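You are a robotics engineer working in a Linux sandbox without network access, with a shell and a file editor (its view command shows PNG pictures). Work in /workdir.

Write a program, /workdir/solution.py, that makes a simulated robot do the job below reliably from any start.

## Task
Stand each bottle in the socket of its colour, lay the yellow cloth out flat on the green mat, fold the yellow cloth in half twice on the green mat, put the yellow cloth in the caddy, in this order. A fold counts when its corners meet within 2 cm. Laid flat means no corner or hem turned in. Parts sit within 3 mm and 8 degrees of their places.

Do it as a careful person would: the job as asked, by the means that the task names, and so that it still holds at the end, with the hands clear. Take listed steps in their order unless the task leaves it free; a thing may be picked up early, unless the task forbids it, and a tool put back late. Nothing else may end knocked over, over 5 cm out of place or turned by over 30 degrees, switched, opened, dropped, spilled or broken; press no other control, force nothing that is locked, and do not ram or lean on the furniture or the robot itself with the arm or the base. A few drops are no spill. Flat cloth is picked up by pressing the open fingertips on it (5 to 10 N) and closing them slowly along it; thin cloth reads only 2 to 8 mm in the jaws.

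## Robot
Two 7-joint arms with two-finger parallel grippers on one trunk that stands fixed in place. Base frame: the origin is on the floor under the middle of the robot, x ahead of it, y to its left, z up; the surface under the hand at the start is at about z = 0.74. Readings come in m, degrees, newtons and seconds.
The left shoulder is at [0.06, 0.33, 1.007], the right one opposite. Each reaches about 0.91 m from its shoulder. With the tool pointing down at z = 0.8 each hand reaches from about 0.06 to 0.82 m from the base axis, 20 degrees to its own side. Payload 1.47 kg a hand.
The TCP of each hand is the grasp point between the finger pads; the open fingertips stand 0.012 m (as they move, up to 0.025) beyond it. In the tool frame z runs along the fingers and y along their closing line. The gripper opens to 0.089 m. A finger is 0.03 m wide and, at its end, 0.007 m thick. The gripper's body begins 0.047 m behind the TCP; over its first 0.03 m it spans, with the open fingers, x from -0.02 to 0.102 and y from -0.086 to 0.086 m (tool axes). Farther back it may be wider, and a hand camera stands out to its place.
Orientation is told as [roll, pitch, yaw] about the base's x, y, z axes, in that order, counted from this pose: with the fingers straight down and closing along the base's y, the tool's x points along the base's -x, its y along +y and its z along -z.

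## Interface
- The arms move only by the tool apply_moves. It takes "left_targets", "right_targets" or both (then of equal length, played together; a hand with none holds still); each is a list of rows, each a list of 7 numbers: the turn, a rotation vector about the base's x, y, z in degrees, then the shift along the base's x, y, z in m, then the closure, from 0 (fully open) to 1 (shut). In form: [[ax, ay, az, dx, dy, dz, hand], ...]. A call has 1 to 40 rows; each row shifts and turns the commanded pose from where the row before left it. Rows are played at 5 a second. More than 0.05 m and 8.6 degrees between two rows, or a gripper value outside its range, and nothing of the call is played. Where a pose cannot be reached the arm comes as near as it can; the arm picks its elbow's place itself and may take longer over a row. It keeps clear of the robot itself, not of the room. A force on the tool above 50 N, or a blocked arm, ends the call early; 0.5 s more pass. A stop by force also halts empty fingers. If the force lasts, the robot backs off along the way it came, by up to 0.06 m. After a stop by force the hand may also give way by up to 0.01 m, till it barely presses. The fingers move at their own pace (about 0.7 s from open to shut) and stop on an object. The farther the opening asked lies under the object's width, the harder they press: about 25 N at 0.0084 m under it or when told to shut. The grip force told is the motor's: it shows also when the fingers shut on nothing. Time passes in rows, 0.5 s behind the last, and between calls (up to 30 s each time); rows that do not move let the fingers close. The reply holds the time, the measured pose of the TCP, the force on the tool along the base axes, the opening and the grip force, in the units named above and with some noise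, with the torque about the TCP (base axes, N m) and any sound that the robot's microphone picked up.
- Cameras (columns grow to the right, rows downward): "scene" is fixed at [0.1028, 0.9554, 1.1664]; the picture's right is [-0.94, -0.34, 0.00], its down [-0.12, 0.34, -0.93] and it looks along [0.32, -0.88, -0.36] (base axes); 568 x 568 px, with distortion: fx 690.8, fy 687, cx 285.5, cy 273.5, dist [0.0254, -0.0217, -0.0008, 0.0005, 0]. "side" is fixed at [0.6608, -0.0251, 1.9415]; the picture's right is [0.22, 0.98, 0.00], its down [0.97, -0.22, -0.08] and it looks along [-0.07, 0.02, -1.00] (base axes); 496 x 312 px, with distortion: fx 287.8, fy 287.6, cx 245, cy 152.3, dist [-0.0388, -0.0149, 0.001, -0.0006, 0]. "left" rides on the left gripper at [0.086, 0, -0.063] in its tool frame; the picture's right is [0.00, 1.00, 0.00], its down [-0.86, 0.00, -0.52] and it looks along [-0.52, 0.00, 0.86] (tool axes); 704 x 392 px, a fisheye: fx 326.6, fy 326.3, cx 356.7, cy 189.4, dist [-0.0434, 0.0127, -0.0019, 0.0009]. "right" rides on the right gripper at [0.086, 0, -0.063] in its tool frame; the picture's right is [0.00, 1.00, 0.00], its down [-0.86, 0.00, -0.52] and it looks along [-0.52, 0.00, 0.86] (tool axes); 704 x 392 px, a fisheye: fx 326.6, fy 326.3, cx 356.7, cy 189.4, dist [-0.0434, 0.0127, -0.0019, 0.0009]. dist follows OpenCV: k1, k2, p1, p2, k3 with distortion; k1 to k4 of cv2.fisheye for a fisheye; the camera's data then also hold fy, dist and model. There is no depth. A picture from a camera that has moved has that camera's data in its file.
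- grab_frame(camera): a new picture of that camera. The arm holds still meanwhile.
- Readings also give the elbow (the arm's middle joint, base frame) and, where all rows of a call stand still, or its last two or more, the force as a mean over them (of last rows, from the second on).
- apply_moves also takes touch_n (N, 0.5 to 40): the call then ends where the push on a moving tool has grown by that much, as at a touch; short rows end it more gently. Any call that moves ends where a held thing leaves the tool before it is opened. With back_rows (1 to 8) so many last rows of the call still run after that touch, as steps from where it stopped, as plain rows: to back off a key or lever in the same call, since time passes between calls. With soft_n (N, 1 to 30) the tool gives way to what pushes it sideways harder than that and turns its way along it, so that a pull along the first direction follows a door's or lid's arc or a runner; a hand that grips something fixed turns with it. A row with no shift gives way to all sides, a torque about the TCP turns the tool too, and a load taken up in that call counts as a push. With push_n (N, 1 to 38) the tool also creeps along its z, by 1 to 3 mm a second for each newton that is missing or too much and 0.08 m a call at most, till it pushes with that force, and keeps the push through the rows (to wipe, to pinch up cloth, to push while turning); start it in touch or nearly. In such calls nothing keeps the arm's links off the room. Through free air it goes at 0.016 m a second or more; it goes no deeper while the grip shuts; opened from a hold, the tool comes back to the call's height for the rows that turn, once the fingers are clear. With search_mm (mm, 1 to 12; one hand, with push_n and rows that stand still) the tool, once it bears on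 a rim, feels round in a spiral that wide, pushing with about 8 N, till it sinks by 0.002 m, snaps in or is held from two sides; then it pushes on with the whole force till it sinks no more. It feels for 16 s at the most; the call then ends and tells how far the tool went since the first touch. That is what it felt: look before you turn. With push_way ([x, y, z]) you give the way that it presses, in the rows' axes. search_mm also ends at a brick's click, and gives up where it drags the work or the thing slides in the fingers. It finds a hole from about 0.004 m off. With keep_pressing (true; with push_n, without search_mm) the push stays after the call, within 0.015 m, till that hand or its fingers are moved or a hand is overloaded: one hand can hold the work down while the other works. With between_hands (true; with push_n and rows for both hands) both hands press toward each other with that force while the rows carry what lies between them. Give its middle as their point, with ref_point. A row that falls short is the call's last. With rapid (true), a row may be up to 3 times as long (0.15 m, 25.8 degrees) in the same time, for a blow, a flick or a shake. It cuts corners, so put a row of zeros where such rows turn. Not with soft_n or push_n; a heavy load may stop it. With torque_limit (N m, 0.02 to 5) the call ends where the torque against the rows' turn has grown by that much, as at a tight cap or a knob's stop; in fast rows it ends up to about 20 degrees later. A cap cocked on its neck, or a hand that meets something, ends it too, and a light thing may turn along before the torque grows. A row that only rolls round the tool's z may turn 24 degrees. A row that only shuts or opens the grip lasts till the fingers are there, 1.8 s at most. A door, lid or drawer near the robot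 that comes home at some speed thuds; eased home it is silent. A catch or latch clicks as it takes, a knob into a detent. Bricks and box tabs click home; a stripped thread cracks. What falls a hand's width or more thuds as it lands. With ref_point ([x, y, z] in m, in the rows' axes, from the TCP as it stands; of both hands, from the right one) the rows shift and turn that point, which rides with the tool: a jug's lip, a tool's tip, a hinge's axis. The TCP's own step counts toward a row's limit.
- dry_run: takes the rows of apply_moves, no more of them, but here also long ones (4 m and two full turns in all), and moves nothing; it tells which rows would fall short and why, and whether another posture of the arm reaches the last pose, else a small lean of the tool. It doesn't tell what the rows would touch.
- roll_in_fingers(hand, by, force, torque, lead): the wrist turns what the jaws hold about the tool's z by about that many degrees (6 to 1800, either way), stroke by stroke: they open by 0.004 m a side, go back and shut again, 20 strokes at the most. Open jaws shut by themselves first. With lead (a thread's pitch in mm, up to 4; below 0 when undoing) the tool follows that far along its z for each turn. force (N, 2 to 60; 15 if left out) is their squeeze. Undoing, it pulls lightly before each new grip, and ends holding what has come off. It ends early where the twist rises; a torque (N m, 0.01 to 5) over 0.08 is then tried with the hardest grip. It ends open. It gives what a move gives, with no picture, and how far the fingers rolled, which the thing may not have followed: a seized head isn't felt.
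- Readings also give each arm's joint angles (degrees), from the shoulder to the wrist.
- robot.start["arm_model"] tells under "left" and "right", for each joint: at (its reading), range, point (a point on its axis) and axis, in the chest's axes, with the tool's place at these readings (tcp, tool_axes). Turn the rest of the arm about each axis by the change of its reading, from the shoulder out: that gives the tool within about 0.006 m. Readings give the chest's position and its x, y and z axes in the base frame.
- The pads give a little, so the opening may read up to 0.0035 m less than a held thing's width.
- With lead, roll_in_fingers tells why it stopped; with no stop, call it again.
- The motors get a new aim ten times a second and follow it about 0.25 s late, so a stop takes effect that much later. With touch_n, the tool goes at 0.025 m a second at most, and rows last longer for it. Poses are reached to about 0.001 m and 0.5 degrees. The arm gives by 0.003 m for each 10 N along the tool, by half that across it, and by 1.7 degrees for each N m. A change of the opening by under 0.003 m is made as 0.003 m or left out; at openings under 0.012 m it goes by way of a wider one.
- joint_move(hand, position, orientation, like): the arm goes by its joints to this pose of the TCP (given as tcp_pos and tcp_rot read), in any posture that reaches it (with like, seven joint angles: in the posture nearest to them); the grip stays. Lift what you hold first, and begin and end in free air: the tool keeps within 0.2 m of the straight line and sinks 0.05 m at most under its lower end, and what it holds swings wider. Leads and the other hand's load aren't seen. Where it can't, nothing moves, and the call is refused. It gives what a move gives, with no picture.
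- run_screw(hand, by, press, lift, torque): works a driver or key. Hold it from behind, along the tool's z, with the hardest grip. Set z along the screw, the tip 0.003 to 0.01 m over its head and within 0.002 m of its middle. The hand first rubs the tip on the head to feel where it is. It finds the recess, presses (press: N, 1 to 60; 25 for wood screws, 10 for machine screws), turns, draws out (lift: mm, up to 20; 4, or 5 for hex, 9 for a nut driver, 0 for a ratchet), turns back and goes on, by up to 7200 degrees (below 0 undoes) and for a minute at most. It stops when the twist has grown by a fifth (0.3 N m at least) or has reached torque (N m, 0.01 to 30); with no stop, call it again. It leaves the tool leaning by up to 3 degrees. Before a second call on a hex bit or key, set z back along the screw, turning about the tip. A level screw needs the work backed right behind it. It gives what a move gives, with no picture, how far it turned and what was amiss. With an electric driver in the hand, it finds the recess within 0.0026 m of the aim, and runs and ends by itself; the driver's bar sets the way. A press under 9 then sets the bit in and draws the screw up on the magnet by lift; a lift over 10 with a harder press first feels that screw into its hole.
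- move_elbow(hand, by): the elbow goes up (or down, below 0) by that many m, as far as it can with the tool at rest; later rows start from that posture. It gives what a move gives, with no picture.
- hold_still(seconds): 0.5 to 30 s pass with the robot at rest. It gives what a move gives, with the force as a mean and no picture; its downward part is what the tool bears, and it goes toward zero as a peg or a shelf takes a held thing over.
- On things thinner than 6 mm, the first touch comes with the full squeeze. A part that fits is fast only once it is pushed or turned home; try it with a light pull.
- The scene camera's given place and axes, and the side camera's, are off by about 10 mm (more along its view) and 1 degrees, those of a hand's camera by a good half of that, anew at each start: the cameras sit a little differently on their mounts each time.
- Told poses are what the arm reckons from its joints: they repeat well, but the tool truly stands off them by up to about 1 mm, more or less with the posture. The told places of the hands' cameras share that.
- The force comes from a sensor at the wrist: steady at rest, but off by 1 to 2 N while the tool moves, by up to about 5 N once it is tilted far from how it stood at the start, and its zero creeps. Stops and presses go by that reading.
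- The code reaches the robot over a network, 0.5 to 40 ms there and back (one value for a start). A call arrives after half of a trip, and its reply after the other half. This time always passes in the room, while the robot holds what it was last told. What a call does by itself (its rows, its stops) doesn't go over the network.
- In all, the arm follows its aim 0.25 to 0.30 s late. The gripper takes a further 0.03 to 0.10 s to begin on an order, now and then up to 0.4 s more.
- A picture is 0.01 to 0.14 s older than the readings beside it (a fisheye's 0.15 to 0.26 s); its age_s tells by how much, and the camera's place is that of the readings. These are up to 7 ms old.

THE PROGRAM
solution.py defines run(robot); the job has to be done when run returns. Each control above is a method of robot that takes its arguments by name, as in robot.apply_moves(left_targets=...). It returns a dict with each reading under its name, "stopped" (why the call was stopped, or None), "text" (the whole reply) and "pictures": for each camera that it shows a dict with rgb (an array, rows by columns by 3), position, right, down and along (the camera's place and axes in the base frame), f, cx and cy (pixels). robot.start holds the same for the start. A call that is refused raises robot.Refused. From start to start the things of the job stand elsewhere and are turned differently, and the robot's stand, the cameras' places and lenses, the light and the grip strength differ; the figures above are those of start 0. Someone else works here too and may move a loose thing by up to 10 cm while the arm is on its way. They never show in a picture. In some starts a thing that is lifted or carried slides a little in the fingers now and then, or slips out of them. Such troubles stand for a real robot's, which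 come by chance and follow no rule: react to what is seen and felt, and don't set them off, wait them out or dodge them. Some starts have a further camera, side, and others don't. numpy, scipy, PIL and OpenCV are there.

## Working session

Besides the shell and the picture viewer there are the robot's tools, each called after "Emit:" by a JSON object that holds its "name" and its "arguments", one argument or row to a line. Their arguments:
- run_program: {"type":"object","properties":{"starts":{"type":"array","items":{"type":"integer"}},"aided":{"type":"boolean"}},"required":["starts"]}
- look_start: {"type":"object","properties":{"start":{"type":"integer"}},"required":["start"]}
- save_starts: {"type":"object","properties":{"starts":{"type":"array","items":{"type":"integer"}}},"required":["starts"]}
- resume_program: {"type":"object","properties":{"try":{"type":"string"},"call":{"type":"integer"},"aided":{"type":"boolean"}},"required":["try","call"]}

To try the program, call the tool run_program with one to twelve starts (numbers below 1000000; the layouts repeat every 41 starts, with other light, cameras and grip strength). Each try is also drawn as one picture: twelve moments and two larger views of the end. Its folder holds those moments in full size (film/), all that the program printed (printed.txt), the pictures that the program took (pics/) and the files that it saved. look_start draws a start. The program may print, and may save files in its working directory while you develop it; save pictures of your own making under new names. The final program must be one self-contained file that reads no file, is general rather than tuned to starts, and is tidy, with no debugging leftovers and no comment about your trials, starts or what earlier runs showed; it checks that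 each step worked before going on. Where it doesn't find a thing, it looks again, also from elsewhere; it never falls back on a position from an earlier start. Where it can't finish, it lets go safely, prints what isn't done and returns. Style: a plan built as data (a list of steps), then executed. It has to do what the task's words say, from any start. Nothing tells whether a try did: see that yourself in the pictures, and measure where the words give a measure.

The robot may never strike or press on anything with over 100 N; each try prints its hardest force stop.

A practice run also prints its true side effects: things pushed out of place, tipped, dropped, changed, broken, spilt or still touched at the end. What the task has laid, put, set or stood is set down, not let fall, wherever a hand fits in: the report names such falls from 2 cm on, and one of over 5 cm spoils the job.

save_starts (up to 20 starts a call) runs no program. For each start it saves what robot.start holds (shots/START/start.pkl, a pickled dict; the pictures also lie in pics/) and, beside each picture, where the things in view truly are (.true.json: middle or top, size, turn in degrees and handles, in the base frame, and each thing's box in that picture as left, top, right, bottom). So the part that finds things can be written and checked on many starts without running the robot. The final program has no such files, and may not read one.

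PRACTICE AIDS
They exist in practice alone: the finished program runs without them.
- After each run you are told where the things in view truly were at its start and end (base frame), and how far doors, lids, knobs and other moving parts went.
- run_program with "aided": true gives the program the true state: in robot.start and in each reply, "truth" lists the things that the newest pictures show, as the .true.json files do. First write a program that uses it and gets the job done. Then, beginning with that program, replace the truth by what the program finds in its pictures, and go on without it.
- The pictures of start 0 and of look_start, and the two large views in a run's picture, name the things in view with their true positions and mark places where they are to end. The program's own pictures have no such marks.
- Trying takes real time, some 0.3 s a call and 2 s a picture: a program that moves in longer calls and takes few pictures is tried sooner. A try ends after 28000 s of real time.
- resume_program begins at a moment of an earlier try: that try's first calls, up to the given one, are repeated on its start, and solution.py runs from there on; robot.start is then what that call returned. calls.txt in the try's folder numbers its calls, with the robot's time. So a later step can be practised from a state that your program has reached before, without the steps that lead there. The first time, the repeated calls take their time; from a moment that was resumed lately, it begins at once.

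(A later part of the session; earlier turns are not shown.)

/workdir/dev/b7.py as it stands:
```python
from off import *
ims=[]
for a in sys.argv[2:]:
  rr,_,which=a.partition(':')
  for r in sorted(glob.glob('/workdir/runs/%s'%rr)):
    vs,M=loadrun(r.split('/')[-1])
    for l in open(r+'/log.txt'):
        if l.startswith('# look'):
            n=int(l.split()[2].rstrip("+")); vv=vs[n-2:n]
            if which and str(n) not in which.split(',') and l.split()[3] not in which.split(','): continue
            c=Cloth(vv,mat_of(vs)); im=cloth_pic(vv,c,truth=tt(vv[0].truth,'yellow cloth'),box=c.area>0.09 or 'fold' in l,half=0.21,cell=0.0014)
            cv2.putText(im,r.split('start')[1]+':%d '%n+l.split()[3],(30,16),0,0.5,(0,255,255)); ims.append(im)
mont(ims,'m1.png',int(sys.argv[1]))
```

Emit:
{"name": "run_program", "arguments": {
  "starts": [42,44,60,43,50,83,85,101,84,91,2,9],
  "aided": true
}}

```text
start 42: the program ran to its end; ended at 237 s after 122 calls; force stops 0; side effects: none; picture: runs/045_start42/film.png
truly, at the start (base frame, m): bike wash bottle middle [0.368, -0.117, 0.803], turned -110.0 degrees; wet lube bottle middle [0.36, -0.039, 0.799], turned -97.0 degrees; chain cleaner bottle middle [0.37, 0.035, 0.798], turned -84.0 degrees; dry lube bottle middle [0.472, 0.037, 0.799], turned -70.0 degrees; frame polish bottle middle [0.465, -0.035, 0.794], turned -70.0 degrees; tyre sealant bottle middle [0.474, -0.115, 0.801], turned -70.0 degrees; yellow cloth middle [0.503, 0.298, 0.76], its own corners [[0.525, 0.154, 0.741], [0.514, 0.299, 0.741], [0.388, 0.4, 0.741], [0.598, 0.312, 0.741]], 30% lying open; green mat top [0.56, 0.125, 0.74], turned -90.0 degrees; caddy top [0.425, -0.041, 0.744], turned -90.0 degrees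; folded red jersey middle [0.455, -0.375, 0.771], turned -89.0 degrees; care caddy middle [0.46, -0.075, 0.755], turned -90.0 degrees; folded red jersey middle [0.465, -0.371, 0.75], turned -91.0 degrees
truly, at the end (base frame, m): bike wash bottle middle [0.368, -0.117, 0.803], turned -110.0 degrees; wet lube bottle middle [0.36, -0.039, 0.799], turned -97.0 degrees; chain cleaner bottle middle [0.37, 0.035, 0.798], turned -84.0 degrees; dry lube bottle middle [0.472, 0.037, 0.799], turned -70.0 degrees; frame polish bottle middle [0.465, -0.035, 0.794], turned -70.0 degrees; tyre sealant bottle middle [0.474, -0.115, 0.801], turned -70.0 degrees; yellow cloth middle [0.426, 0.37, 0.744], its own corners [[0.355, 0.45, 0.76], [0.349, 0.436, 0.741], [0.349, 0.439, 0.742], [0.349, 0.432, 0.756]], 28% lying open; green mat top [0.56, 0.125, 0.74], turned -90.0 degrees; caddy top [0.425, -0.041, 0.744], turned -90.0 degrees; new bearing middle [0.588, 0.613, 0.762], turned -90.0 degrees; scrap tin middle [0.675, 0.575, 0.754], turned -90.0 degrees; care caddy middle [0.46, -0.075, 0.755], turned -90.0 degrees
# look 10 start A0.29 |0.30 z 1 1 1 1 t57
# span 0.257 [2.7, 2.7]
# look 12 spread(2,3) A1.01 box 308 310 313 314 f20 |0.98 z 3 1 1 1 d 294 297 413 443 t111
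# look 14 draw_back A1.02 box 312 312 314 314 f17 |0.99 z 3 1 1 3 d 295 305 420 446 t135
# look 16 iron A1.04 box 307 313 318 321 f8 |1.00 z 3 1 1 1 d 308 308 435 444 t160
# look 18 fold_first A0.53 box 156 160 317 319 f8 |0.53 z 16 9 9 10 d 2 9 t204
# look 20 fold_second A0.28 box 154 163 163 170 f9 |0.28 z 20 1 2 16 d 24 xy 19 t236
# real 456

start 44: the program ran to its end; ended at 175 s after 82 calls; force stops 0; side effects: none; picture: runs/045_start44/film.png
truly, at the start (base frame, m): bike wash bottle middle [0.318, -0.117, 0.803], turned -110.0 degrees; wet lube bottle middle [0.31, -0.039, 0.799], turned -97.0 degrees; chain cleaner bottle middle [0.32, 0.035, 0.798], turned -84.0 degrees; dry lube bottle middle [0.422, 0.037, 0.799], turned -70.0 degrees; frame polish bottle middle [0.415, -0.035, 0.794], turned -70.0 degrees; tyre sealant bottle middle [0.424, -0.115, 0.801], turned -70.0 degrees; yellow cloth middle [0.466, 0.319, 0.761], its own corners [[0.502, 0.196, 0.743], [0.498, 0.315, 0.741], [0.348, 0.428, 0.741], [0.551, 0.316, 0.746]], 30% lying open; green mat top [0.51, 0.125, 0.74], turned -90.0 degrees; caddy top [0.375, -0.041, 0.744], turned -90.0 degrees; folded red jersey middle [0.405, -0.375, 0.771], turned -89.0 degrees; folded red jersey middle [0.415, -0.371, 0.75], turned -91.0 degrees; care caddy middle [0.41, -0.075, 0.755], turned -90.0 degrees
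truly, at the end (base frame, m): bike wash bottle middle [0.318, -0.117, 0.803], turned -110.0 degrees; wet lube bottle middle [0.31, -0.039, 0.799], turned -97.0 degrees; chain cleaner bottle middle [0.32, 0.035, 0.798], turned -84.0 degrees; dry lube bottle middle [0.422, 0.037, 0.799], turned -70.0 degrees; frame polish bottle middle [0.415, -0.035, 0.794], turned -70.0 degrees; tyre sealant bottle middle [0.424, -0.115, 0.801], turned -70.0 degrees; yellow cloth middle [0.376, 0.374, 0.744], its own corners [[0.304, 0.457, 0.753], [0.302, 0.437, 0.741], [0.3, 0.446, 0.741], [0.3, 0.445, 0.749]], 27% lying open; green mat top [0.51, 0.125, 0.74], turned -90.0 degrees; caddy top [0.375, -0.041, 0.744], turned -90.0 degrees; new bearing middle [0.538, 0.613, 0.762], turned -90.0 degrees; scrap tin middle [0.625, 0.575, 0.754], turned -90.0 degrees; care caddy middle [0.41, -0.075, 0.755], turned -90.0 degrees
# look 10 start A0.30 |0.30 z 3 1 1 6 t50
# span 0.254 [1.9, 2.2]
# look 12 spread(2,3) A1.01 box 307 312 313 314 f8 |0.97 z 2 1 7 1 d 305 306 424 444 t100
# look 14 fold_first A0.53 box 157 159 314 321 f4 |0.53 z 8 9 9 1 d 6 12 t142
# look 16 fold_second A0.27 box 152 161 163 168 f9 |0.27 z 13 1 1 9 d 23 xy 20 t175
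# real 372

start 60: the program ran to its end; ended at 207 s after 105 calls; force stops 0; side effects: none; picture: runs/045_start60/film.png
truly, at the start (base frame, m): bike wash bottle middle [0.318, -0.217, 0.803], turned -110.0 degrees; wet lube bottle middle [0.31, -0.139, 0.799], turned -97.0 degrees; chain cleaner bottle middle [0.32, -0.065, 0.798], turned -84.0 degrees; dry lube bottle middle [0.422, -0.063, 0.799], turned -70.0 degrees; frame polish bottle middle [0.415, -0.135, 0.794], turned -70.0 degrees; tyre sealant bottle middle [0.424, -0.215, 0.801], turned -70.0 degrees; yellow cloth middle [0.449, 0.246, 0.758], its own corners [[0.466, 0.093, 0.743], [0.447, 0.229, 0.741], [0.354, 0.35, 0.741], [0.551, 0.264, 0.741]], 31% lying open; green mat top [0.51, 0.025, 0.74], turned -90.0 degrees; caddy top [0.375, -0.141, 0.744], turned -90.0 degrees; folded red jersey middle [0.405, -0.475, 0.771], turned -89.0 degrees; folded red jersey middle [0.415, -0.471, 0.75], turned -91.0 degrees; care caddy middle [0.41, -0.175, 0.755], turned -90.0 degrees
truly, at the end (base frame, m): bike wash bottle middle [0.318, -0.217, 0.803], turned -110.0 degrees; wet lube bottle middle [0.31, -0.139, 0.799], turned -97.0 degrees; chain cleaner bottle middle [0.32, -0.065, 0.798], turned -84.0 degrees; dry lube bottle middle [0.422, -0.063, 0.799], turned -70.0 degrees; frame polish bottle middle [0.415, -0.135, 0.794], turned -70.0 degrees; tyre sealant bottle middle [0.424, -0.215, 0.801], turned -70.0 degrees; yellow cloth middle [0.376, 0.27, 0.744], its own corners [[0.304, 0.35, 0.756], [0.306, 0.342, 0.741], [0.295, 0.341, 0.741], [0.297, 0.338, 0.751]], 27% lying open; green mat top [0.51, 0.025, 0.74], turned -90.0 degrees; caddy top [0.375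, -0.141, 0.744], turned -90.0 degrees; new bearing middle [0.538, 0.513, 0.762], turned -90.0 degrees; scrap tin middle [0.625, 0.475, 0.754], turned -90.0 degrees; care caddy middle [0.41, -0.175, 0.755], turned -90.0 degrees
# look 10 start A0.32 |0.31 z 3 1 1 1 t46
# span 0.220 [2.0, 2.3]
# look 12 spread(2?,3) A1.01 box 302 313 314 317 f17 |0.97 z 3 9 3 1 d 291 295 412 441 t92
# look 14 draw_back A1.03 box 306 310 317 321 f14 |0.99 z 3 8 3 1 d 293 310 424 444 t110
# look 16 iron A1.04 box 313 313 316 318 f4 |0.99 z 3 8 1 1 d 313 314 438 451 t141
# look 18 fold_first A0.53 box 157 159 315 323 f5 |0.51 z 11 11 2 4 d 9 11 t176
# look 20 fold_second A0.28 box 156 158 165 171 f8 |0.27 z 16 1 1 11 d 20 xy 14 t206
# real 414

start 43: the program ran to its end; ended at 210 s after 91 calls; force stops 0; side effects: none; picture: runs/045_start43/film.png
truly, at the start (base frame, m): bike wash bottle middle [0.368, -0.117, 0.803], turned -110.0 degrees; wet lube bottle middle [0.36, -0.039, 0.799], turned -97.0 degrees; chain cleaner bottle middle [0.37, 0.035, 0.798], turned -84.0 degrees; dry lube bottle middle [0.472, 0.037, 0.799], turned -70.0 degrees; frame polish bottle middle [0.465, -0.035, 0.794], turned -70.0 degrees; tyre sealant bottle middle [0.474, -0.115, 0.801], turned -70.0 degrees; yellow cloth middle [0.505, 0.371, 0.762], its own corners [[0.549, 0.254, 0.742], [0.554, 0.376, 0.746], [0.393, 0.468, 0.741], [0.58, 0.37, 0.749]], 27% lying open; green mat top [0.56, 0.125, 0.74], turned -90.0 degrees; caddy top [0.425, -0.041, 0.744], turned -90.0 degrees; folded red jersey middle [0.455, -0.375, 0.771], turned -89.0 degrees; folded red jersey middle [0.465, -0.371, 0.75], turned -91.0 degrees; care caddy middle [0.46, -0.075, 0.755], turned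 -90.0 degrees
truly, at the end (base frame, m): bike wash bottle middle [0.368, -0.117, 0.803], turned -110.0 degrees; wet lube bottle middle [0.36, -0.039, 0.799], turned -97.0 degrees; chain cleaner bottle middle [0.37, 0.035, 0.798], turned -84.0 degrees; dry lube bottle middle [0.472, 0.037, 0.799], turned -70.0 degrees; frame polish bottle middle [0.465, -0.035, 0.794], turned -70.0 degrees; tyre sealant bottle middle [0.474, -0.115, 0.801], turned -70.0 degrees; yellow cloth middle [0.542, 0.347, 0.743], its own corners [[0.646, 0.144, 0.741], [0.632, 0.441, 0.761], [0.348, 0.445, 0.752], [0.643, 0.417, 0.765]], 52% lying open; green mat top [0.56, 0.125, 0.74], turned -90.0 degrees; caddy top [0.425, -0.041, 0.744], turned -90.0 degrees; new bearing middle [0.588, 0.613, 0.762], turned -90.0 degrees; care caddy middle [0.46, -0.075, 0.755], turned -90.0 degrees; scrap tin middle [0.675, 0.575, 0.754], turned -90.0 degrees
# look 10 start A0.28 |0.27 z 2 6 1 9 t54
# TROUBLE flatten the fingers missed the cloth t76
# look 12 spread(2,0) A0.32 |0.32 z 1 18 1 1 t91
# span 0.342 [2.4, 3.2]
# look 14 spread(2,0?) A0.44 |0.45 z 1 1 13 1 t129
# span 0.230 [2.7, 3.2]
# look 16 spread(2,1) A0.49 |0.50 z 1 15 24 21 t168
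# span 0.247 [4.1, 1.2]
# look 18 spread(3?,0) A0.52 |0.52 z 1 21 12 25 t210
Not done: lay the cloth out flat
Not done: fold the cloth in half
Not done: fold the cloth in half again
# real 481

start 50: the program ran to its end; ended at 242 s after 117 calls; force stops 0; side effects: none; picture: runs/045_start50/film.png
truly, at the start (base frame, m): bike wash bottle middle [0.368, -0.117, 0.803], turned -110.0 degrees; wet lube bottle middle [0.36, -0.039, 0.799], turned -97.0 degrees; chain cleaner bottle middle [0.37, 0.035, 0.798], turned -84.0 degrees; dry lube bottle middle [0.472, 0.037, 0.799], turned -70.0 degrees; frame polish bottle middle [0.465, -0.035, 0.794], turned -70.0 degrees; tyre sealant bottle middle [0.474, -0.115, 0.801], turned -70.0 degrees; yellow cloth middle [0.53, 0.347, 0.764], its own corners [[0.528, 0.196, 0.748], [0.522, 0.344, 0.741], [0.49, 0.457, 0.745], [0.565, 0.316, 0.769]], 19% lying open; green mat top [0.56, 0.125, 0.74], turned -90.0 degrees; caddy top [0.425, -0.041, 0.744], turned -90.0 degrees; care caddy middle [0.46, -0.075, 0.755], turned -90.0 degrees; folded red jersey middle [0.455, -0.375, 0.771], turned -89.0 degrees; folded red jersey middle [0.465, -0.37, 0.75], turned -91.0 degrees
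truly, at the end (base frame, m): bike wash bottle middle [0.368, -0.117, 0.803], turned -110.0 degrees; wet lube bottle middle [0.36, -0.039, 0.799], turned -97.0 degrees; chain cleaner bottle middle [0.37, 0.035, 0.798], turned -84.0 degrees; dry lube bottle middle [0.472, 0.037, 0.799], turned -70.0 degrees; frame polish bottle middle [0.465, -0.035, 0.794], turned -70.0 degrees; tyre sealant bottle middle [0.474, -0.115, 0.801], turned -70.0 degrees; yellow cloth middle [0.417, 0.35, 0.754], its own corners [[0.361, 0.473, 0.746], [0.446, 0.313, 0.741], [0.506, 0.331, 0.741], [0.345, 0.401, 0.741]], 28% lying open; green mat top [0.56, 0.125, 0.74], turned -90.0 degrees; caddy top [0.425, -0.041, 0.744], turned -90.0 degrees; new bearing middle [0.588, 0.613, 0.762], turned -90.0 degrees; care caddy middle [0.46, -0.075, 0.755], turned -90.0 degrees; scrap tin middle [0.675, 0.575, 0.754], turned -90.0 degrees
# look 10 start A0.18 |0.19 z 8 1 5 29 t52
# span 0.242 [3.2, 2.9]
# look 12 spread(3?,0) A0.82 |0.79 z 4 9 1 1 t88
# span 0.283 [2.2, 1.4]
# look 14 spread(2,1) A1.02 box 309 309 313 320 f14 |0.98 z 9 3 21 1 d 294 304 425 432 t128
# look 16 draw_back A1.04 box 312 313 318 318 f13 |0.99 z 6 3 21 1 d 300 308 432 437 t143
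# look 18 iron A1.04 box 313 314 315 316 f4 |0.99 z 6 3 7 1 d 309 310 435 448 t166
# look 20 fold_first A0.53 box 156 159 317 317 f6 |0.53 z 8 1 1 6 d 9 10 t210
# look 22 fold_second A0.28 box 144 159 177 202 f34 |0.28 z 6 1 1 1 d 203 xy 203 t241
Not done: lay the cloth out flat
Not done: fold the cloth in half
Not done: fold the cloth in half again
# real 514

start 83: the program ran to its end; ended at 321 s after 156 calls; force stops 0; side effects: none; picture: runs/045_start83/film.png
truly, at the start (base frame, m): bike wash bottle middle [0.368, -0.117, 0.803], turned -110.0 degrees; wet lube bottle middle [0.36, -0.039, 0.799], turned -97.0 degrees; chain cleaner bottle middle [0.37, 0.035, 0.798], turned -84.0 degrees; dry lube bottle middle [0.472, 0.037, 0.799], turned -70.0 degrees; frame polish bottle middle [0.465, -0.035, 0.794], turned -70.0 degrees; tyre sealant bottle middle [0.474, -0.115, 0.801], turned -70.0 degrees; yellow cloth middle [0.503, 0.299, 0.76], its own corners [[0.525, 0.154, 0.741], [0.514, 0.3, 0.741], [0.388, 0.401, 0.741], [0.598, 0.312, 0.741]], 30% lying open; green mat top [0.56, 0.125, 0.74], turned -90.0 degrees; caddy top [0.425, -0.041, 0.744], turned -90.0 degrees; folded red jersey middle [0.455, -0.375, 0.771], turned -89.0 degrees; care caddy middle [0.46, -0.075, 0.755], turned -90.0 degrees; folded red jersey middle [0.465, -0.37, 0.75], turned -91.0 degrees
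truly, at the end (base frame, m): bike wash bottle middle [0.368, -0.117, 0.803], turned -110.0 degrees; wet lube bottle middle [0.36, -0.039, 0.799], turned -97.0 degrees; chain cleaner bottle middle [0.37, 0.035, 0.798], turned -84.0 degrees; dry lube bottle middle [0.472, 0.037, 0.799], turned -70.0 degrees; frame polish bottle middle [0.465, -0.035, 0.794], turned -70.0 degrees; tyre sealant bottle middle [0.474, -0.115, 0.801], turned -70.0 degrees; yellow cloth middle [0.575, 0.388, 0.748], its own corners [[0.625, 0.193, 0.761], [0.562, 0.409, 0.742], [0.487, 0.537, 0.741], [0.416, 0.327, 0.741]], 53% lying open; green mat top [0.56, 0.125, 0.74], turned -90.0 degrees; caddy top [0.425, -0.041, 0.744], turned -90.0 degrees; new bearing middle [0.588, 0.613, 0.762], turned -90.0 degrees; care caddy middle [0.46, -0.075, 0.755], turned -90.0 degrees; scrap tin middle [0.675, 0.575, 0.754], turned -90.0 degrees
# look 10 start A0.29 |0.30 z 1 1 1 1 t53
# span 0.250 [2.0, 2.0]
# look 12 spread(2,3) A1.02 box 311 313 313 313 f8 |0.99 z 3 1 1 1 d 306 308 427 445 t104
# look 14 fold_first A0.53 box 158 159 314 320 f6 |0.50 z 8 8 9 1 d 5 8 t145
# look 16 fold_second A0.29 box 148 157 176 188 f19 |0.28 z 4 1 1 4 d 40 xy 40 t183
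# TROUBLE flatten the cloth slipped from the fingers t209
# look 18 spread(0?,1?) A0.33 |0.33 z 1 7 6 2 t228
# TROUBLE flatten the cloth slipped from the fingers t246
# look 20 spread(0,2?) A0.29 |0.30 z 1 1 5 1 t273
# span 0.238 [3.2, 2.0]
# look 22 spread(2?,0) A0.55 |0.53 z 21 2 1 1 t321
Not done: lay the cloth out flat
Not done: fold the cloth in half
Not done: fold the cloth in half again
# real 698

start 85: the program ran to its end; ended at 292 s after 147 calls; force stops 0; side effects: none; picture: runs/045_start85/film.png
truly, at the start (base frame, m): bike wash bottle middle [0.318, -0.117, 0.803], turned -110.0 degrees; wet lube bottle middle [0.31, -0.039, 0.799], turned -97.0 degrees; chain cleaner bottle middle [0.32, 0.035, 0.798], turned -84.0 degrees; dry lube bottle middle [0.422, 0.037, 0.799], turned -70.0 degrees; frame polish bottle middle [0.415, -0.035, 0.794], turned -70.0 degrees; tyre sealant bottle middle [0.424, -0.115, 0.801], turned -70.0 degrees; yellow cloth middle [0.466, 0.319, 0.761], its own corners [[0.502, 0.197, 0.743], [0.498, 0.316, 0.741], [0.348, 0.429, 0.741], [0.551, 0.316, 0.746]], 30% lying open; green mat top [0.51, 0.125, 0.74], turned -90.0 degrees; caddy top [0.375, -0.041, 0.744], turned -90.0 degrees; care caddy middle [0.41, -0.075, 0.755], turned -90.0 degrees; folded red jersey middle [0.405, -0.375, 0.771], turned -89.0 degrees; folded red jersey middle [0.415, -0.37, 0.75], turned -91.0 degrees
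truly, at the end (base frame, m): bike wash bottle middle [0.318, -0.117, 0.803], turned -110.0 degrees; wet lube bottle middle [0.31, -0.039, 0.799], turned -97.0 degrees; chain cleaner bottle middle [0.32, 0.035, 0.798], turned -84.0 degrees; dry lube bottle middle [0.422, 0.037, 0.799], turned -70.0 degrees; frame polish bottle middle [0.415, -0.035, 0.794], turned -70.0 degrees; tyre sealant bottle middle [0.424, -0.115, 0.801], turned -70.0 degrees; yellow cloth middle [0.374, 0.373, 0.744], its own corners [[0.299, 0.443, 0.751], [0.297, 0.442, 0.75], [0.31, 0.45, 0.741], [0.313, 0.434, 0.769]], 26% lying open; green mat top [0.51, 0.125, 0.74], turned -90.0 degrees; caddy top [0.375, -0.041, 0.744], turned -90.0 degrees; new bearing middle [0.538, 0.613, 0.762], turned -90.0 degrees; scrap tin middle [0.625, 0.575, 0.754], turned -90.0 degrees; care caddy middle [0.41, -0.075, 0.755], turned -90.0 degrees
# look 10 start A0.30 |0.30 z 3 1 1 6 t54
# span 0.255 [1.9, 2.6]
# look 12 spread(2,3) A0.88 |0.85 z 3 1 7 7 t106
# span 0.277 [2.6, 1.6]
# look 14 spread(1,0) A1.04 box 312 312 317 317 f10 |0.99 z 1 13 3 24 d 296 297 401 441 t162
# look 16 draw_back A1.04 box 312 313 316 318 f11 |1.00 z 1 13 3 18 d 296 301 410 442 t194
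# look 18 iron A1.04 box 313 314 317 318 f6 |1.00 z 1 15 3 18 d 305 305 426 442 t218
# look 20 fold_first A0.53 box 157 160 319 319 f7 |0.53 z 1 1 5 22 d 6 25 t259
# look 22 fold_second A0.27 box 154 159 164 164 f12 |0.26 z 11 10 1 29 d 32 xy 18 t291
# real 589

start 101: the program ran to its end; ended at 233 s after 119 calls; force stops 0; side effects: none; picture: runs/045_start101/film.png
truly, at the start (base frame, m): bike wash bottle middle [0.318, -0.217, 0.803], turned -110.0 degrees; wet lube bottle middle [0.31, -0.139, 0.799], turned -97.0 degrees; chain cleaner bottle middle [0.32, -0.065, 0.798], turned -84.0 degrees; dry lube bottle middle [0.422, -0.063, 0.799], turned -70.0 degrees; frame polish bottle middle [0.415, -0.135, 0.794], turned -70.0 degrees; tyre sealant bottle middle [0.424, -0.215, 0.801], turned -70.0 degrees; yellow cloth middle [0.449, 0.246, 0.758], its own corners [[0.466, 0.093, 0.743], [0.447, 0.229, 0.741], [0.354, 0.35, 0.741], [0.551, 0.265, 0.741]], 31% lying open; green mat top [0.51, 0.025, 0.74], turned -90.0 degrees; caddy top [0.375, -0.141, 0.744], turned -90.0 degrees; folded red jersey middle [0.405, -0.475, 0.771], turned -89.0 degrees; folded red jersey middle [0.415, -0.47, 0.75], turned -91.0 degrees; care caddy middle [0.41, -0.175, 0.755], turned -90.0 degrees; red junior jersey middle [0.723, 0.25, 0.772], its own corners (two of the hem, then the upper outer ends) [[0.644, 0.245, 0.741], [0.716, 0.253, 0.741], [0.772, 0.151, 0.741], [0.668, 0.326, 0.741]], the middle of its top edge [0.807, 0.227, 0.745], 21% lying open
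truly, at the end (base frame, m): bike wash bottle middle [0.318, -0.217, 0.803], turned -110.0 degrees; wet lube bottle middle [0.31, -0.139, 0.799], turned -97.0 degrees; chain cleaner bottle middle [0.32, -0.065, 0.798], turned -84.0 degrees; dry lube bottle middle [0.422, -0.063, 0.799], turned -70.0 degrees; frame polish bottle middle [0.415, -0.135, 0.794], turned -70.0 degrees; tyre sealant bottle middle [0.424, -0.215, 0.801], turned -70.0 degrees; yellow cloth middle [0.377, 0.271, 0.744], its own corners [[0.305, 0.353, 0.751], [0.3, 0.333, 0.741], [0.301, 0.346, 0.741], [0.3, 0.343, 0.749]], 26% lying open; green mat top [0.51, 0.025, 0.74], turned -90.0 degrees; caddy top [0.375, -0.141, 0.744], turned -90.0 degrees; new bearing middle [0.538, 0.513, 0.762], turned -90.0 degrees; care caddy middle [0.41, -0.175, 0.755], turned -90.0 degrees; scrap tin middle [0.625, 0.475, 0.754], turned -90.0 degrees
# look 10 start A0.31 |0.31 z 3 1 1 1 t48
# span 0.227 [2.5, 2.1]
# look 12 spread(2?,3) A1.02 box 309 311 312 318 f19 |0.98 z 3 15 5 1 d 288 304 423 431 t101
# look 14 draw_back A1.03 box 309 312 312 320 f16 |0.99 z 3 14 4 2 d 293 309 426 438 t129
# look 16 iron A1.03 box 311 312 312 317 f6 |1.00 z 3 14 1 2 d 311 311 434 450 t168
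# look 18 fold_first A0.53 box 157 159 313 320 f5 |0.52 z 7 17 9 1 d 7 12 t200
# look 20 fold_second A0.27 box 153 161 161 162 f7 |0.26 z 11 1 1 9 d 23 xy 21 t233
# real 466

start 84: the program ran to its end; ended at 183 s after 100 calls; force stops 0; side effects: none; picture: runs/045_start84/film.png
truly, at the start (base frame, m): bike wash bottle middle [0.368, -0.117, 0.803], turned -110.0 degrees; wet lube bottle middle [0.36, -0.039, 0.799], turned -97.0 degrees; chain cleaner bottle middle [0.37, 0.035, 0.798], turned -84.0 degrees; dry lube bottle middle [0.472, 0.037, 0.799], turned -70.0 degrees; frame polish bottle middle [0.465, -0.035, 0.794], turned -70.0 degrees; tyre sealant bottle middle [0.474, -0.115, 0.801], turned -70.0 degrees; yellow cloth middle [0.505, 0.371, 0.762], its own corners [[0.549, 0.254, 0.742], [0.554, 0.376, 0.746], [0.393, 0.468, 0.741], [0.58, 0.37, 0.749]], 27% lying open; green mat top [0.56, 0.125, 0.74], turned -90.0 degrees; caddy top [0.425, -0.041, 0.744], turned -90.0 degrees; care caddy middle [0.46, -0.075, 0.755], turned -90.0 degrees; folded red jersey middle [0.455, -0.375, 0.771], turned -89.0 degrees; folded red jersey middle [0.465, -0.371, 0.75], turned -91.0 degrees
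truly, at the end (base frame, m): bike wash bottle middle [0.368, -0.117, 0.803], turned -110.0 degrees; wet lube bottle middle [0.36, -0.039, 0.799], turned -97.0 degrees; chain cleaner bottle middle [0.37, 0.035, 0.798], turned -84.0 degrees; dry lube bottle middle [0.472, 0.037, 0.799], turned -70.0 degrees; frame polish bottle middle [0.465, -0.035, 0.794], turned -70.0 degrees; tyre sealant bottle middle [0.474, -0.115, 0.801], turned -70.0 degrees; yellow cloth middle [0.503, 0.293, 0.744], its own corners [[0.559, 0.084, 0.748], [0.356, 0.291, 0.741], [0.51, 0.5, 0.741], [0.386, 0.288, 0.741]], 48% lying open; green mat top [0.56, 0.125, 0.74], turned -90.0 degrees; caddy top [0.425, -0.041, 0.744], turned -90.0 degrees; new bearing middle [0.588, 0.613, 0.762], turned -90.0 degrees; scrap tin middle [0.675, 0.575, 0.754], turned -90.0 degrees; short black stem middle [0.78, 0.623, 0.778], turned 0.0 degrees; red junior jersey middle [0.773, 0.349, 0.772], its own corners (two of the hem, then the upper outer ends) [[0.694, 0.345, 0.741], [0.766, 0.353, 0.741], [0.822, 0.251, 0.741], [0.718, 0.426, 0.741]], the middle of its top edge [0.857, 0.327, 0.745], 21% lying open; red steerer sleeve middle [0.59, 0.83, 0.765], turned -90.0 degrees; care caddy middle [0.46, -0.075, 0.755], turned -90.0 degrees; rusty bearing middle [0.762, 0.733, 0.762], turned -90.0 degrees
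# look 10 start A0.29 |0.27 z 2 6 1 9 t55
# TROUBLE flatten the fingers missed the cloth t86
# look 12 spread(2,0) A0.33 |0.33 z 7 17 1 1 t113
# span 0.341 [2.1, 2.7]
# look 14 spread(2,0?) A0.49 |0.48 z 8 1 1 1 t168
Not done: lay the cloth out flat
Not done: fold the cloth in half
Not done: fold the cloth in half again
# real 373

start 91: the program ran to its end; ended at 241 s after 129 calls; force stops 0; side effects: none; picture: runs/045_start91/film.png
truly, at the start (base frame, m): bike wash bottle middle [0.368, -0.117, 0.803], turned -110.0 degrees; wet lube bottle middle [0.36, -0.039, 0.799], turned -97.0 degrees; chain cleaner bottle middle [0.37, 0.035, 0.798], turned -84.0 degrees; dry lube bottle middle [0.472, 0.037, 0.799], turned -70.0 degrees; frame polish bottle middle [0.465, -0.035, 0.794], turned -70.0 degrees; tyre sealant bottle middle [0.474, -0.115, 0.801], turned -70.0 degrees; yellow cloth middle [0.53, 0.347, 0.764], its own corners [[0.528, 0.196, 0.748], [0.522, 0.344, 0.741], [0.49, 0.457, 0.745], [0.565, 0.316, 0.769]], 19% lying open; green mat top [0.56, 0.125, 0.74], turned -90.0 degrees; caddy top [0.425, -0.041, 0.744], turned -90.0 degrees; folded red jersey middle [0.455, -0.375, 0.771], turned -89.0 degrees; folded red jersey middle [0.465, -0.37, 0.75], turned -91.0 degrees; care caddy middle [0.46, -0.075, 0.755], turned -90.0 degrees
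truly, at the end (base frame, m): bike wash bottle middle [0.368, -0.117, 0.803], turned -110.0 degrees; wet lube bottle middle [0.36, -0.039, 0.799], turned -97.0 degrees; chain cleaner bottle middle [0.37, 0.035, 0.798], turned -84.0 degrees; dry lube bottle middle [0.472, 0.037, 0.799], turned -70.0 degrees; frame polish bottle middle [0.465, -0.035, 0.794], turned -70.0 degrees; tyre sealant bottle middle [0.474, -0.115, 0.801], turned -70.0 degrees; yellow cloth middle [0.423, 0.37, 0.744], its own corners [[0.353, 0.449, 0.749], [0.346, 0.443, 0.749], [0.347, 0.439, 0.746], [0.346, 0.435, 0.741]], 26% lying open; green mat top [0.56, 0.125, 0.74], turned -90.0 degrees; caddy top [0.425, -0.041, 0.744], turned -90.0 degrees; new bearing middle [0.588, 0.613, 0.762], turned -90.0 degrees; scrap tin middle [0.675, 0.575, 0.754], turned -90.0 degrees; care caddy middle [0.46, -0.075, 0.755], turned -90.0 degrees
# look 10 start A0.18 |0.19 z 8 1 5 29 t53
# span 0.247 [3.2, 2.0]
# look 12 spread(3?,0) A0.85 |0.82 z 12 10 1 15 t97
# span 0.271 [1.6, 2.0]
# look 14 spread(2,1) A1.04 box 309 315 315 320 f13 |0.98 z 3 1 18 3 d 302 304 431 436 t149
# look 18+ draw_back A1.04 box 312 313 316 318 f11 |0.98 z 3 1 18 3 d 302 305 431 436 t173
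# look 20 fold_first A0.53 box 158 159 317 319 f8 |0.53 z 6 3 1 8 d 5 8 t203
# look 22 fold_second A0.28 box 156 162 163 168 f6 |0.26 z 9 9 6 1 d 18 xy 16 t240
# real 510

start 2: the program ran to its end; ended at 186 s after 86 calls; force stops 0; side effects: none; picture: runs/045_start2/film.png
truly, at the start (base frame, m): bike wash bottle middle [0.368, -0.117, 0.803], turned -110.0 degrees; wet lube bottle middle [0.36, -0.039, 0.799], turned -97.0 degrees; chain cleaner bottle middle [0.37, 0.035, 0.798], turned -84.0 degrees; dry lube bottle middle [0.472, 0.037, 0.799], turned -70.0 degrees; frame polish bottle middle [0.465, -0.035, 0.794], turned -70.0 degrees; tyre sealant bottle middle [0.474, -0.115, 0.801], turned -70.0 degrees; yellow cloth middle [0.505, 0.372, 0.762], its own corners [[0.549, 0.255, 0.742], [0.553, 0.376, 0.746], [0.393, 0.468, 0.741], [0.58, 0.37, 0.749]], 27% lying open; green mat top [0.56, 0.125, 0.74], turned -90.0 degrees; caddy top [0.425, -0.041, 0.744], turned -90.0 degrees; care caddy middle [0.46, -0.075, 0.755], turned -90.0 degrees; folded red jersey middle [0.455, -0.375, 0.771], turned -89.0 degrees; folded red jersey middle [0.465, -0.37, 0.75], turned -91.0 degrees
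truly, at the end (base frame, m): bike wash bottle middle [0.368, -0.117, 0.803], turned -110.0 degrees; wet lube bottle middle [0.36, -0.039, 0.799], turned -97.0 degrees; chain cleaner bottle middle [0.37, 0.035, 0.798], turned -84.0 degrees; dry lube bottle middle [0.472, 0.037, 0.799], turned -70.0 degrees; frame polish bottle middle [0.465, -0.035, 0.794], turned -70.0 degrees; tyre sealant bottle middle [0.474, -0.115, 0.801], turned -70.0 degrees; yellow cloth middle [0.478, 0.287, 0.741], its own corners [[0.325, 0.125, 0.741], [0.621, 0.15, 0.759], [0.63, 0.448, 0.743], [0.32, 0.438, 0.741]], 99% lying open; green mat top [0.56, 0.125, 0.74], turned -90.0 degrees; caddy top [0.425, -0.041, 0.744], turned -90.0 degrees; new bearing middle [0.588, 0.613, 0.762], turned -90.0 degrees; care caddy middle [0.46, -0.075, 0.755], turned -90.0 degrees; scrap tin middle [0.675, 0.575, 0.754], turned -90.0 degrees
# look 10 start A0.29 |0.27 z 2 6 1 9 t56
# span 0.346 [2.0, 2.0]
# look 12 spread(2,0) A0.60 |0.59 z 1 1 5 1 t104
# span 0.278 [2.0, 2.4]
# look 14 spread(2,1) A1.03 box 308 313 316 318 f20 |0.98 z 1 14 2 1 d 289 290 405 442 t146
# look 18+ draw_back A1.03 box 311 313 315 318 f20 |0.98 z 1 14 3 1 d 290 292 405 444 t162
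# look 20 iron A1.03 box 309 312 317 318 f15 |0.99 z 1 19 3 1 d 298 299 417 444 t186
Not done: lay the cloth out flat
Not done: fold the cloth in half
Not done: fold the cloth in half again
# real 399

start 9: the program ran to its end; ended at 276 s after 147 calls; force stops 0; side effects: none; picture: runs/045_start9/film.png
truly, at the start (base frame, m): bike wash bottle middle [0.368, -0.117, 0.803], turned -110.0 degrees; wet lube bottle middle [0.36, -0.039, 0.799], turned -97.0 degrees; chain cleaner bottle middle [0.37, 0.035, 0.798], turned -84.0 degrees; dry lube bottle middle [0.472, 0.037, 0.799], turned -70.0 degrees; frame polish bottle middle [0.465, -0.035, 0.794], turned -70.0 degrees; tyre sealant bottle middle [0.474, -0.115, 0.801], turned -70.0 degrees; yellow cloth middle [0.53, 0.347, 0.764], its own corners [[0.528, 0.196, 0.748], [0.522, 0.344, 0.741], [0.491, 0.457, 0.745], [0.565, 0.316, 0.769]], 19% lying open; green mat top [0.56, 0.125, 0.74], turned -90.0 degrees; caddy top [0.425, -0.041, 0.744], turned -90.0 degrees; folded red jersey middle [0.455, -0.375, 0.771], turned -89.0 degrees; care caddy middle [0.46, -0.075, 0.755], turned -90.0 degrees; folded red jersey middle [0.465, -0.371, 0.75], turned -91.0 degrees
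truly, at the end (base frame, m): bike wash bottle middle [0.368, -0.117, 0.803], turned -110.0 degrees; wet lube bottle middle [0.36, -0.039, 0.799], turned -97.0 degrees; chain cleaner bottle middle [0.37, 0.035, 0.798], turned -84.0 degrees; dry lube bottle middle [0.472, 0.037, 0.799], turned -70.0 degrees; frame polish bottle middle [0.465, -0.035, 0.794], turned -70.0 degrees; tyre sealant bottle middle [0.474, -0.115, 0.801], turned -70.0 degrees; yellow cloth middle [0.428, 0.371, 0.744], its own corners [[0.353, 0.446, 0.75], [0.351, 0.44, 0.752], [0.368, 0.454, 0.75], [0.355, 0.438, 0.741]], 26% lying open; green mat top [0.56, 0.125, 0.74], turned -90.0 degrees; caddy top [0.425, -0.041, 0.744], turned -90.0 degrees; new bearing middle [0.588, 0.613, 0.762], turned -90.0 degrees; care caddy middle [0.46, -0.075, 0.755], turned -90.0 degrees; scrap tin middle [0.675, 0.575, 0.754], turned -90.0 degrees
# look 10 start A0.18 |0.19 z 8 1 5 29 t56
# span 0.236 [3.2, 2.9]
# look 12 spread(3?,0) A0.83 |0.80 z 1 9 1 1 t104
# TROUBLE flatten the fingers missed the cloth t122
# look 14 spread(2,1) A0.87 |0.83 z 1 12 10 1 t141
# span 0.259 [2.9, 3.2]
# look 16 spread(0,1) A1.02 box 304 311 313 320 f9 |0.97 z 1 9 3 1 d 298 303 427 434 t197
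# look 18 fold_first A0.52 box 157 158 313 319 f12 |0.50 z 6 1 11 3 d 11 17 t241
# look 20 fold_second A0.27 box 157 159 161 167 f9 |0.26 z 10 12 10 1 d 22 xy 22 t276
# real 566
```

```bash
cd /workdir/dev; sed -i 's/half=0.21,cell=0.0014)/half=H,cell=H\/150)/; s/^ims=\[\]/import os; H=float(os.environ.get("H",0.21)); ims=[]/' b7.py; H=0.125 python3 b7.py 5 '045_*:fold_second' 2>&1 | tail -3
```

```text
(no output)
```

View /workdir/dev/m1.png

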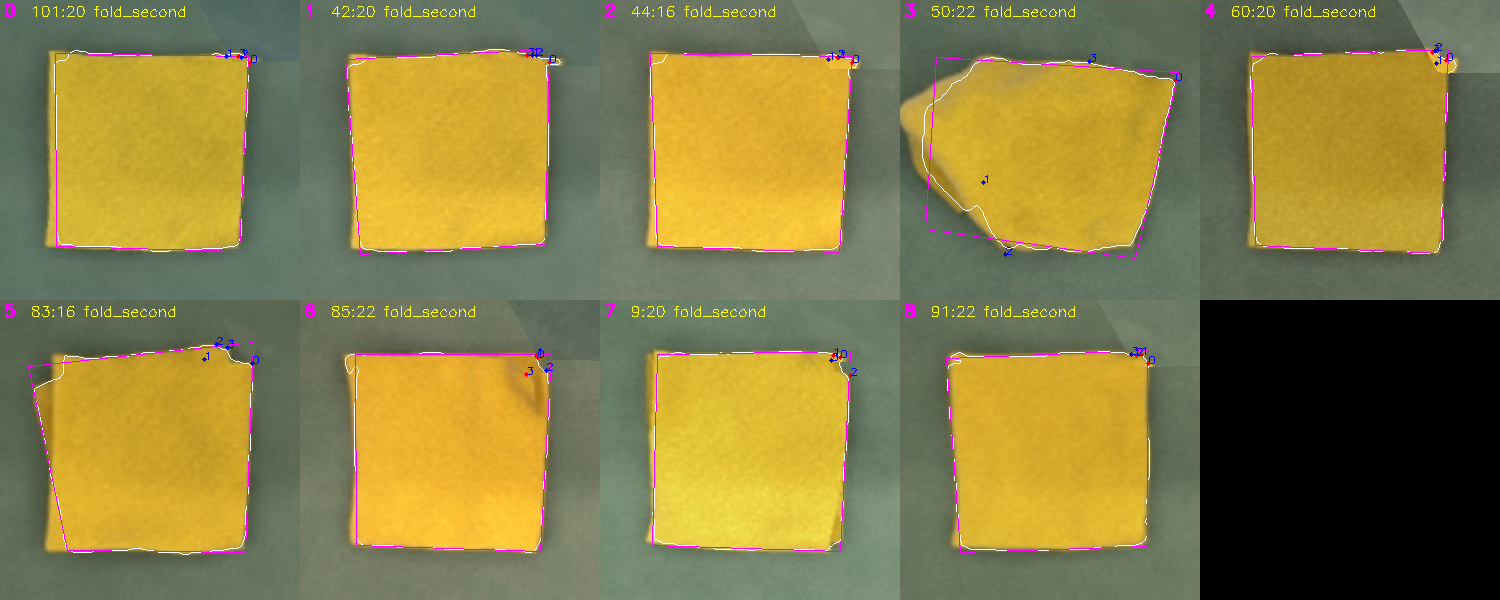

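```bash
cd /workdir; grep -n grab runs/045_start83/calls.txt | awk '{print $1}' | tr '\n' ' '; echo; grep -n grab runs/045_start50/calls.txt | awk '{print $1}' | tr '\n' ' '; echo; grep -A14 '== fold_second' runs/045_start83/log.txt | cut -c1-150;  grep -A14 '== fold_second' runs/045_start50/log.txt | cut -c1-150; head -3 runs/045_start83/calls.txt; cat dev/sc.py dev/mont.py
```

```text
3:3 4:4 8:8 10:10 15:15 21:21 23:23 25:25 27:27 28:28 53:53 54:54 74:74 75:75 89:89 90:90 110:110 111:111 137:137 138:138 155:155 156:156 
3:3 4:4 7:7 9:9 14:14 20:20 22:22 24:24 27:27 28:28 43:43 44:44 58:58 59:59 67:67 68:68 79:79 80:80 102:102 103:103 116:116 117:117 
== fold_second call? 145.6
   . n13 t149.2 r3 r[0.2697, -0.3198, 0.9985] y-180 l[-0.0, 0.0] F[0.4, 0.2, -0.2] g88.7 b[-0.34  1.23] p[-0.35  1.22] 
   . n7 t151.2 r2 l[0.4245, 0.3106, 0.8854] y180 l[0.0, 0.0] F[-0.7, 0.0, -0.1] g55.3 b[0.14 1.25] p[0.14 1.25] 
   . n4 t153.4 r2 l[0.4245, 0.3127, 0.7541] y180 l[-0.0, 0.0] F[0.0, 0.0, -0.2] g55.3 b[0.27 1.31] p[0.28 1.31] 
   . n3 t154.6 r2 l[0.4241, 0.3109, 0.742] y180 l[0.0, -0.0] F[-0.2, -0.1, 0.1] g55.3 b[0.28 1.31] p[0.28 1.31] 
   . n3 t156.2 r6 l[0.4264, 0.3108, 0.7389] y180 l[0.0, -0.0] F[-3.1, 0.4, 12.6] g55.5 b[0.29 1.3 ] p[0.28 1.31] 
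   . n12 t165.2 r26 l[0.4263, 0.3105, 0.7419] y180 l[0.0, -0.0] F[-0.1, 0.3, 5.4] g4.5 b[0.28 1.3 ] p[0.29 1.3 ] 
   . n8 t167.3 r8 l[0.4218, 0.3116, 0.8981] y180 l[-0.0, 0.0] F[0.2, 0.0, -0.7] g4.5 b[0.13 1.25] p[0.12 1.24] 
   . n32 t174.3 r25 l[0.4889, 0.3683, 0.7564] y90 l[-40.0, -0.0] F[0.3, -0.1, -0.3] g4.0 b[0.3 1.2] p[0.3 1.2] 
   . n2 t175.3 r3 l[0.4772, 0.3685, 0.7656] y90 l[-40.0, -0.0] F[0.1, 0.3, -0.3] g30.0 b[0.3  1.21] p[0.3  1.21] 
   . n5 t176.8 r3 l[0.5125, 0.3683, 0.8461] y90 l[-40.0, -0.0] F[0.1, 0.2, -0.7] g30.0 b[0.29 1.21] p[0.29 1.21] 
   . n3 t178.0 r1 l[0.5126, 0.3676, 0.9403] y90 l[-40.0, -0.0] F[0.0, 0.1, -0.7] g30.0 b[0.28 1.22] p[0.28 1.22] 
   . tuck right [-19.0, -57.0, 13.0, 149.0, 11.0, 88.0, -12.0] [-10.0, -56.0, 8.0, 149.0, 7.0, 87.0, -6.0] [[-0.15, -0.28, 1.21], [-0.16, -0.38, 1.22]
   . n17 t183.2 r3 l[0.4025, 0.5389, 1.0599] y180 l[22.0, 0.0] F[0.0, -0.3, -0.1] g14.5 b[0.19 1.29] p[0.19 1.29] r[0.4036, 0.1983, 1.0598] y-180 l[22
# look 16 fold_second A0.29 box 148 157 176 188 f19 |0.28 z 4 1 1 4 d 40 xy 40 t183
== fold_second call? 210.6
   . n13 t214.1 r7 r[0.2693, -0.3205, 0.9995] y-180 l[-0.0, 0.0] F[0.1, 0.5, -0.3] g88.9 b[-0.36  1.22] p[-0.36  1.22] 
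   . n7 t216.2 r4 l[0.4272, 0.3128, 0.8841] y180 l[0.0, 0.0] F[-0.1, -0.2, 0.0] g55.1 b[0.17 1.27] p[0.17 1.27] 
   . n4 t217.5 r3 l[0.428, 0.3136, 0.7549] y180 l[-0.0, 0.0] F[0.1, -0.4, -0.1] g55.1 b[0.25 1.3 ] p[0.25 1.3 ] 
   . n3 t218.7 r3 l[0.4277, 0.3132, 0.7422] y180 l[-0.0, 0.0] F[0.3, -0.2, 0.3] g55.1 b[0.26 1.3 ] p[0.26 1.3 ] 
   . n3 t220.3 r8 l[0.4305, 0.314, 0.7386] y181 l[0.0, 0.0] F[-1.5, 0.6, 14.1] g56.2 b[0.26 1.3 ] p[0.26 1.3 ] 
   . n12 t224.7 r15 l[0.43, 0.3129, 0.7419] y181 l[0.0, 0.0] F[-0.5, -1.9, 8.7] g10.1 b[0.26 1.3 ] p[0.26 1.3 ] 
   . n8 t226.8 r8 l[0.4252, 0.3146, 0.8977] y180 l[-0.0, -0.0] F[0.3, -0.4, -0.4] g9.7 b[0.17 1.27] p[0.16 1.27] 
   . n33 t234.0 r22 l[0.488, 0.3673, 0.7552] y90 l[-40.0, -0.0] F[-0.7, -0.5, 0.2] g9.7 b[0.27 1.19] p[0.28 1.19] 
   . n2 t234.9 r2 l[0.4763, 0.3681, 0.7653] y90 l[-40.0, -0.0] F[-0.7, -0.5, 0.0] g29.5 b[0.27 1.21] p[0.27 1.21] 
   . n5 t236.5 r3 l[0.5117, 0.3671, 0.8448] y90 l[-40.0, -0.0] F[-0.5, -0.5, -0.2] g29.5 b[0.27 1.21] p[0.27 1.21] 
   . n3 t237.6 r1 l[0.5113, 0.3668, 0.9395] y90 l[-40.0, -0.0] F[-0.4, -0.7, -0.2] g29.5 b[0.26 1.22] p[0.26 1.22] 
   . n17 t241.6 r3 l[0.4039, 0.5381, 1.0607] y180 l[22.0, -0.0] F[0.8, -0.7, -0.6] g14.8 b[0.21 1.29] p[0.21 1.29] r[0.4034, 0.1969, 1.0599] y-180 l[2
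# look 22 fold_second A0.28 box 144 159 177 202 f34 |0.28 z 6 1 1 1 d 203 xy 203 t241
Not done: lay the cloth out flat
1 1.8 s joint_move
2 7.8 s apply_moves
3 7.8 s grab_frame
import sys,glob,cv2,numpy as np; sys.path.insert(0,'/workdir/dev')
from mont import mont
R=sorted(glob.glob('/workdir/runs/*'))[-1] if len(sys.argv)<2 or sys.argv[1]=='-' else sys.argv[1]
x0,y0,x1,y1=map(int,sys.argv[2:6]) if len(sys.argv)>2 else (120,280,380,460)
fs=[f for f in sorted(glob.glob(R+'/pics/*.png')) if '/000' not in f and 'side' not in f]
w=480;h=int(w*(y1-y0)/(x1-x0))
mont([cv2.resize(cv2.imread(f)[y0:y1,x0:x1] if 'scene' in f else cv2.imread(f)[:,352-int(196*w/h):352+int(196*w/h)],(w,h),interpolation=cv2.INTER_CUBIC) for f in fs],'/workdir/dev/m1.png',3,labels=[f.split('/')[-1][:-4] for f in fs])
import sys,cv2,numpy as np
def mont(files,out,cols,w=None,labels=None):
    ims=[cv2.imread(f) if isinstance(f,str) else f for f in files]
    if w is None: w=ims[0].shape[1]
    h=int(ims[0].shape[0]*w/ims[0].shape[1])
    ims=[cv2.resize(i,(w,h),interpolation=cv2.INTER_AREA) for i in ims]
    for k,i in enumerate(ims):
        cv2.putText(i,str(labels[k]) if labels else str(k),(4,16),0,0.55,(255,0,255),2)
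    while len(ims)%cols: ims.append(np.zeros_like(ims[0]))
    cv2.imwrite(out,np.vstack([np.hstack(ims[r:r+cols]) for r in range(0,len(ims),cols)]))
if __name__=='__main__':
    mont(sys.argv[4:],sys.argv[1],int(sys.argv[2]),int(sys.argv[3]),[f.split('/')[-1][:-4] for f in sys.argv[4:]])
```

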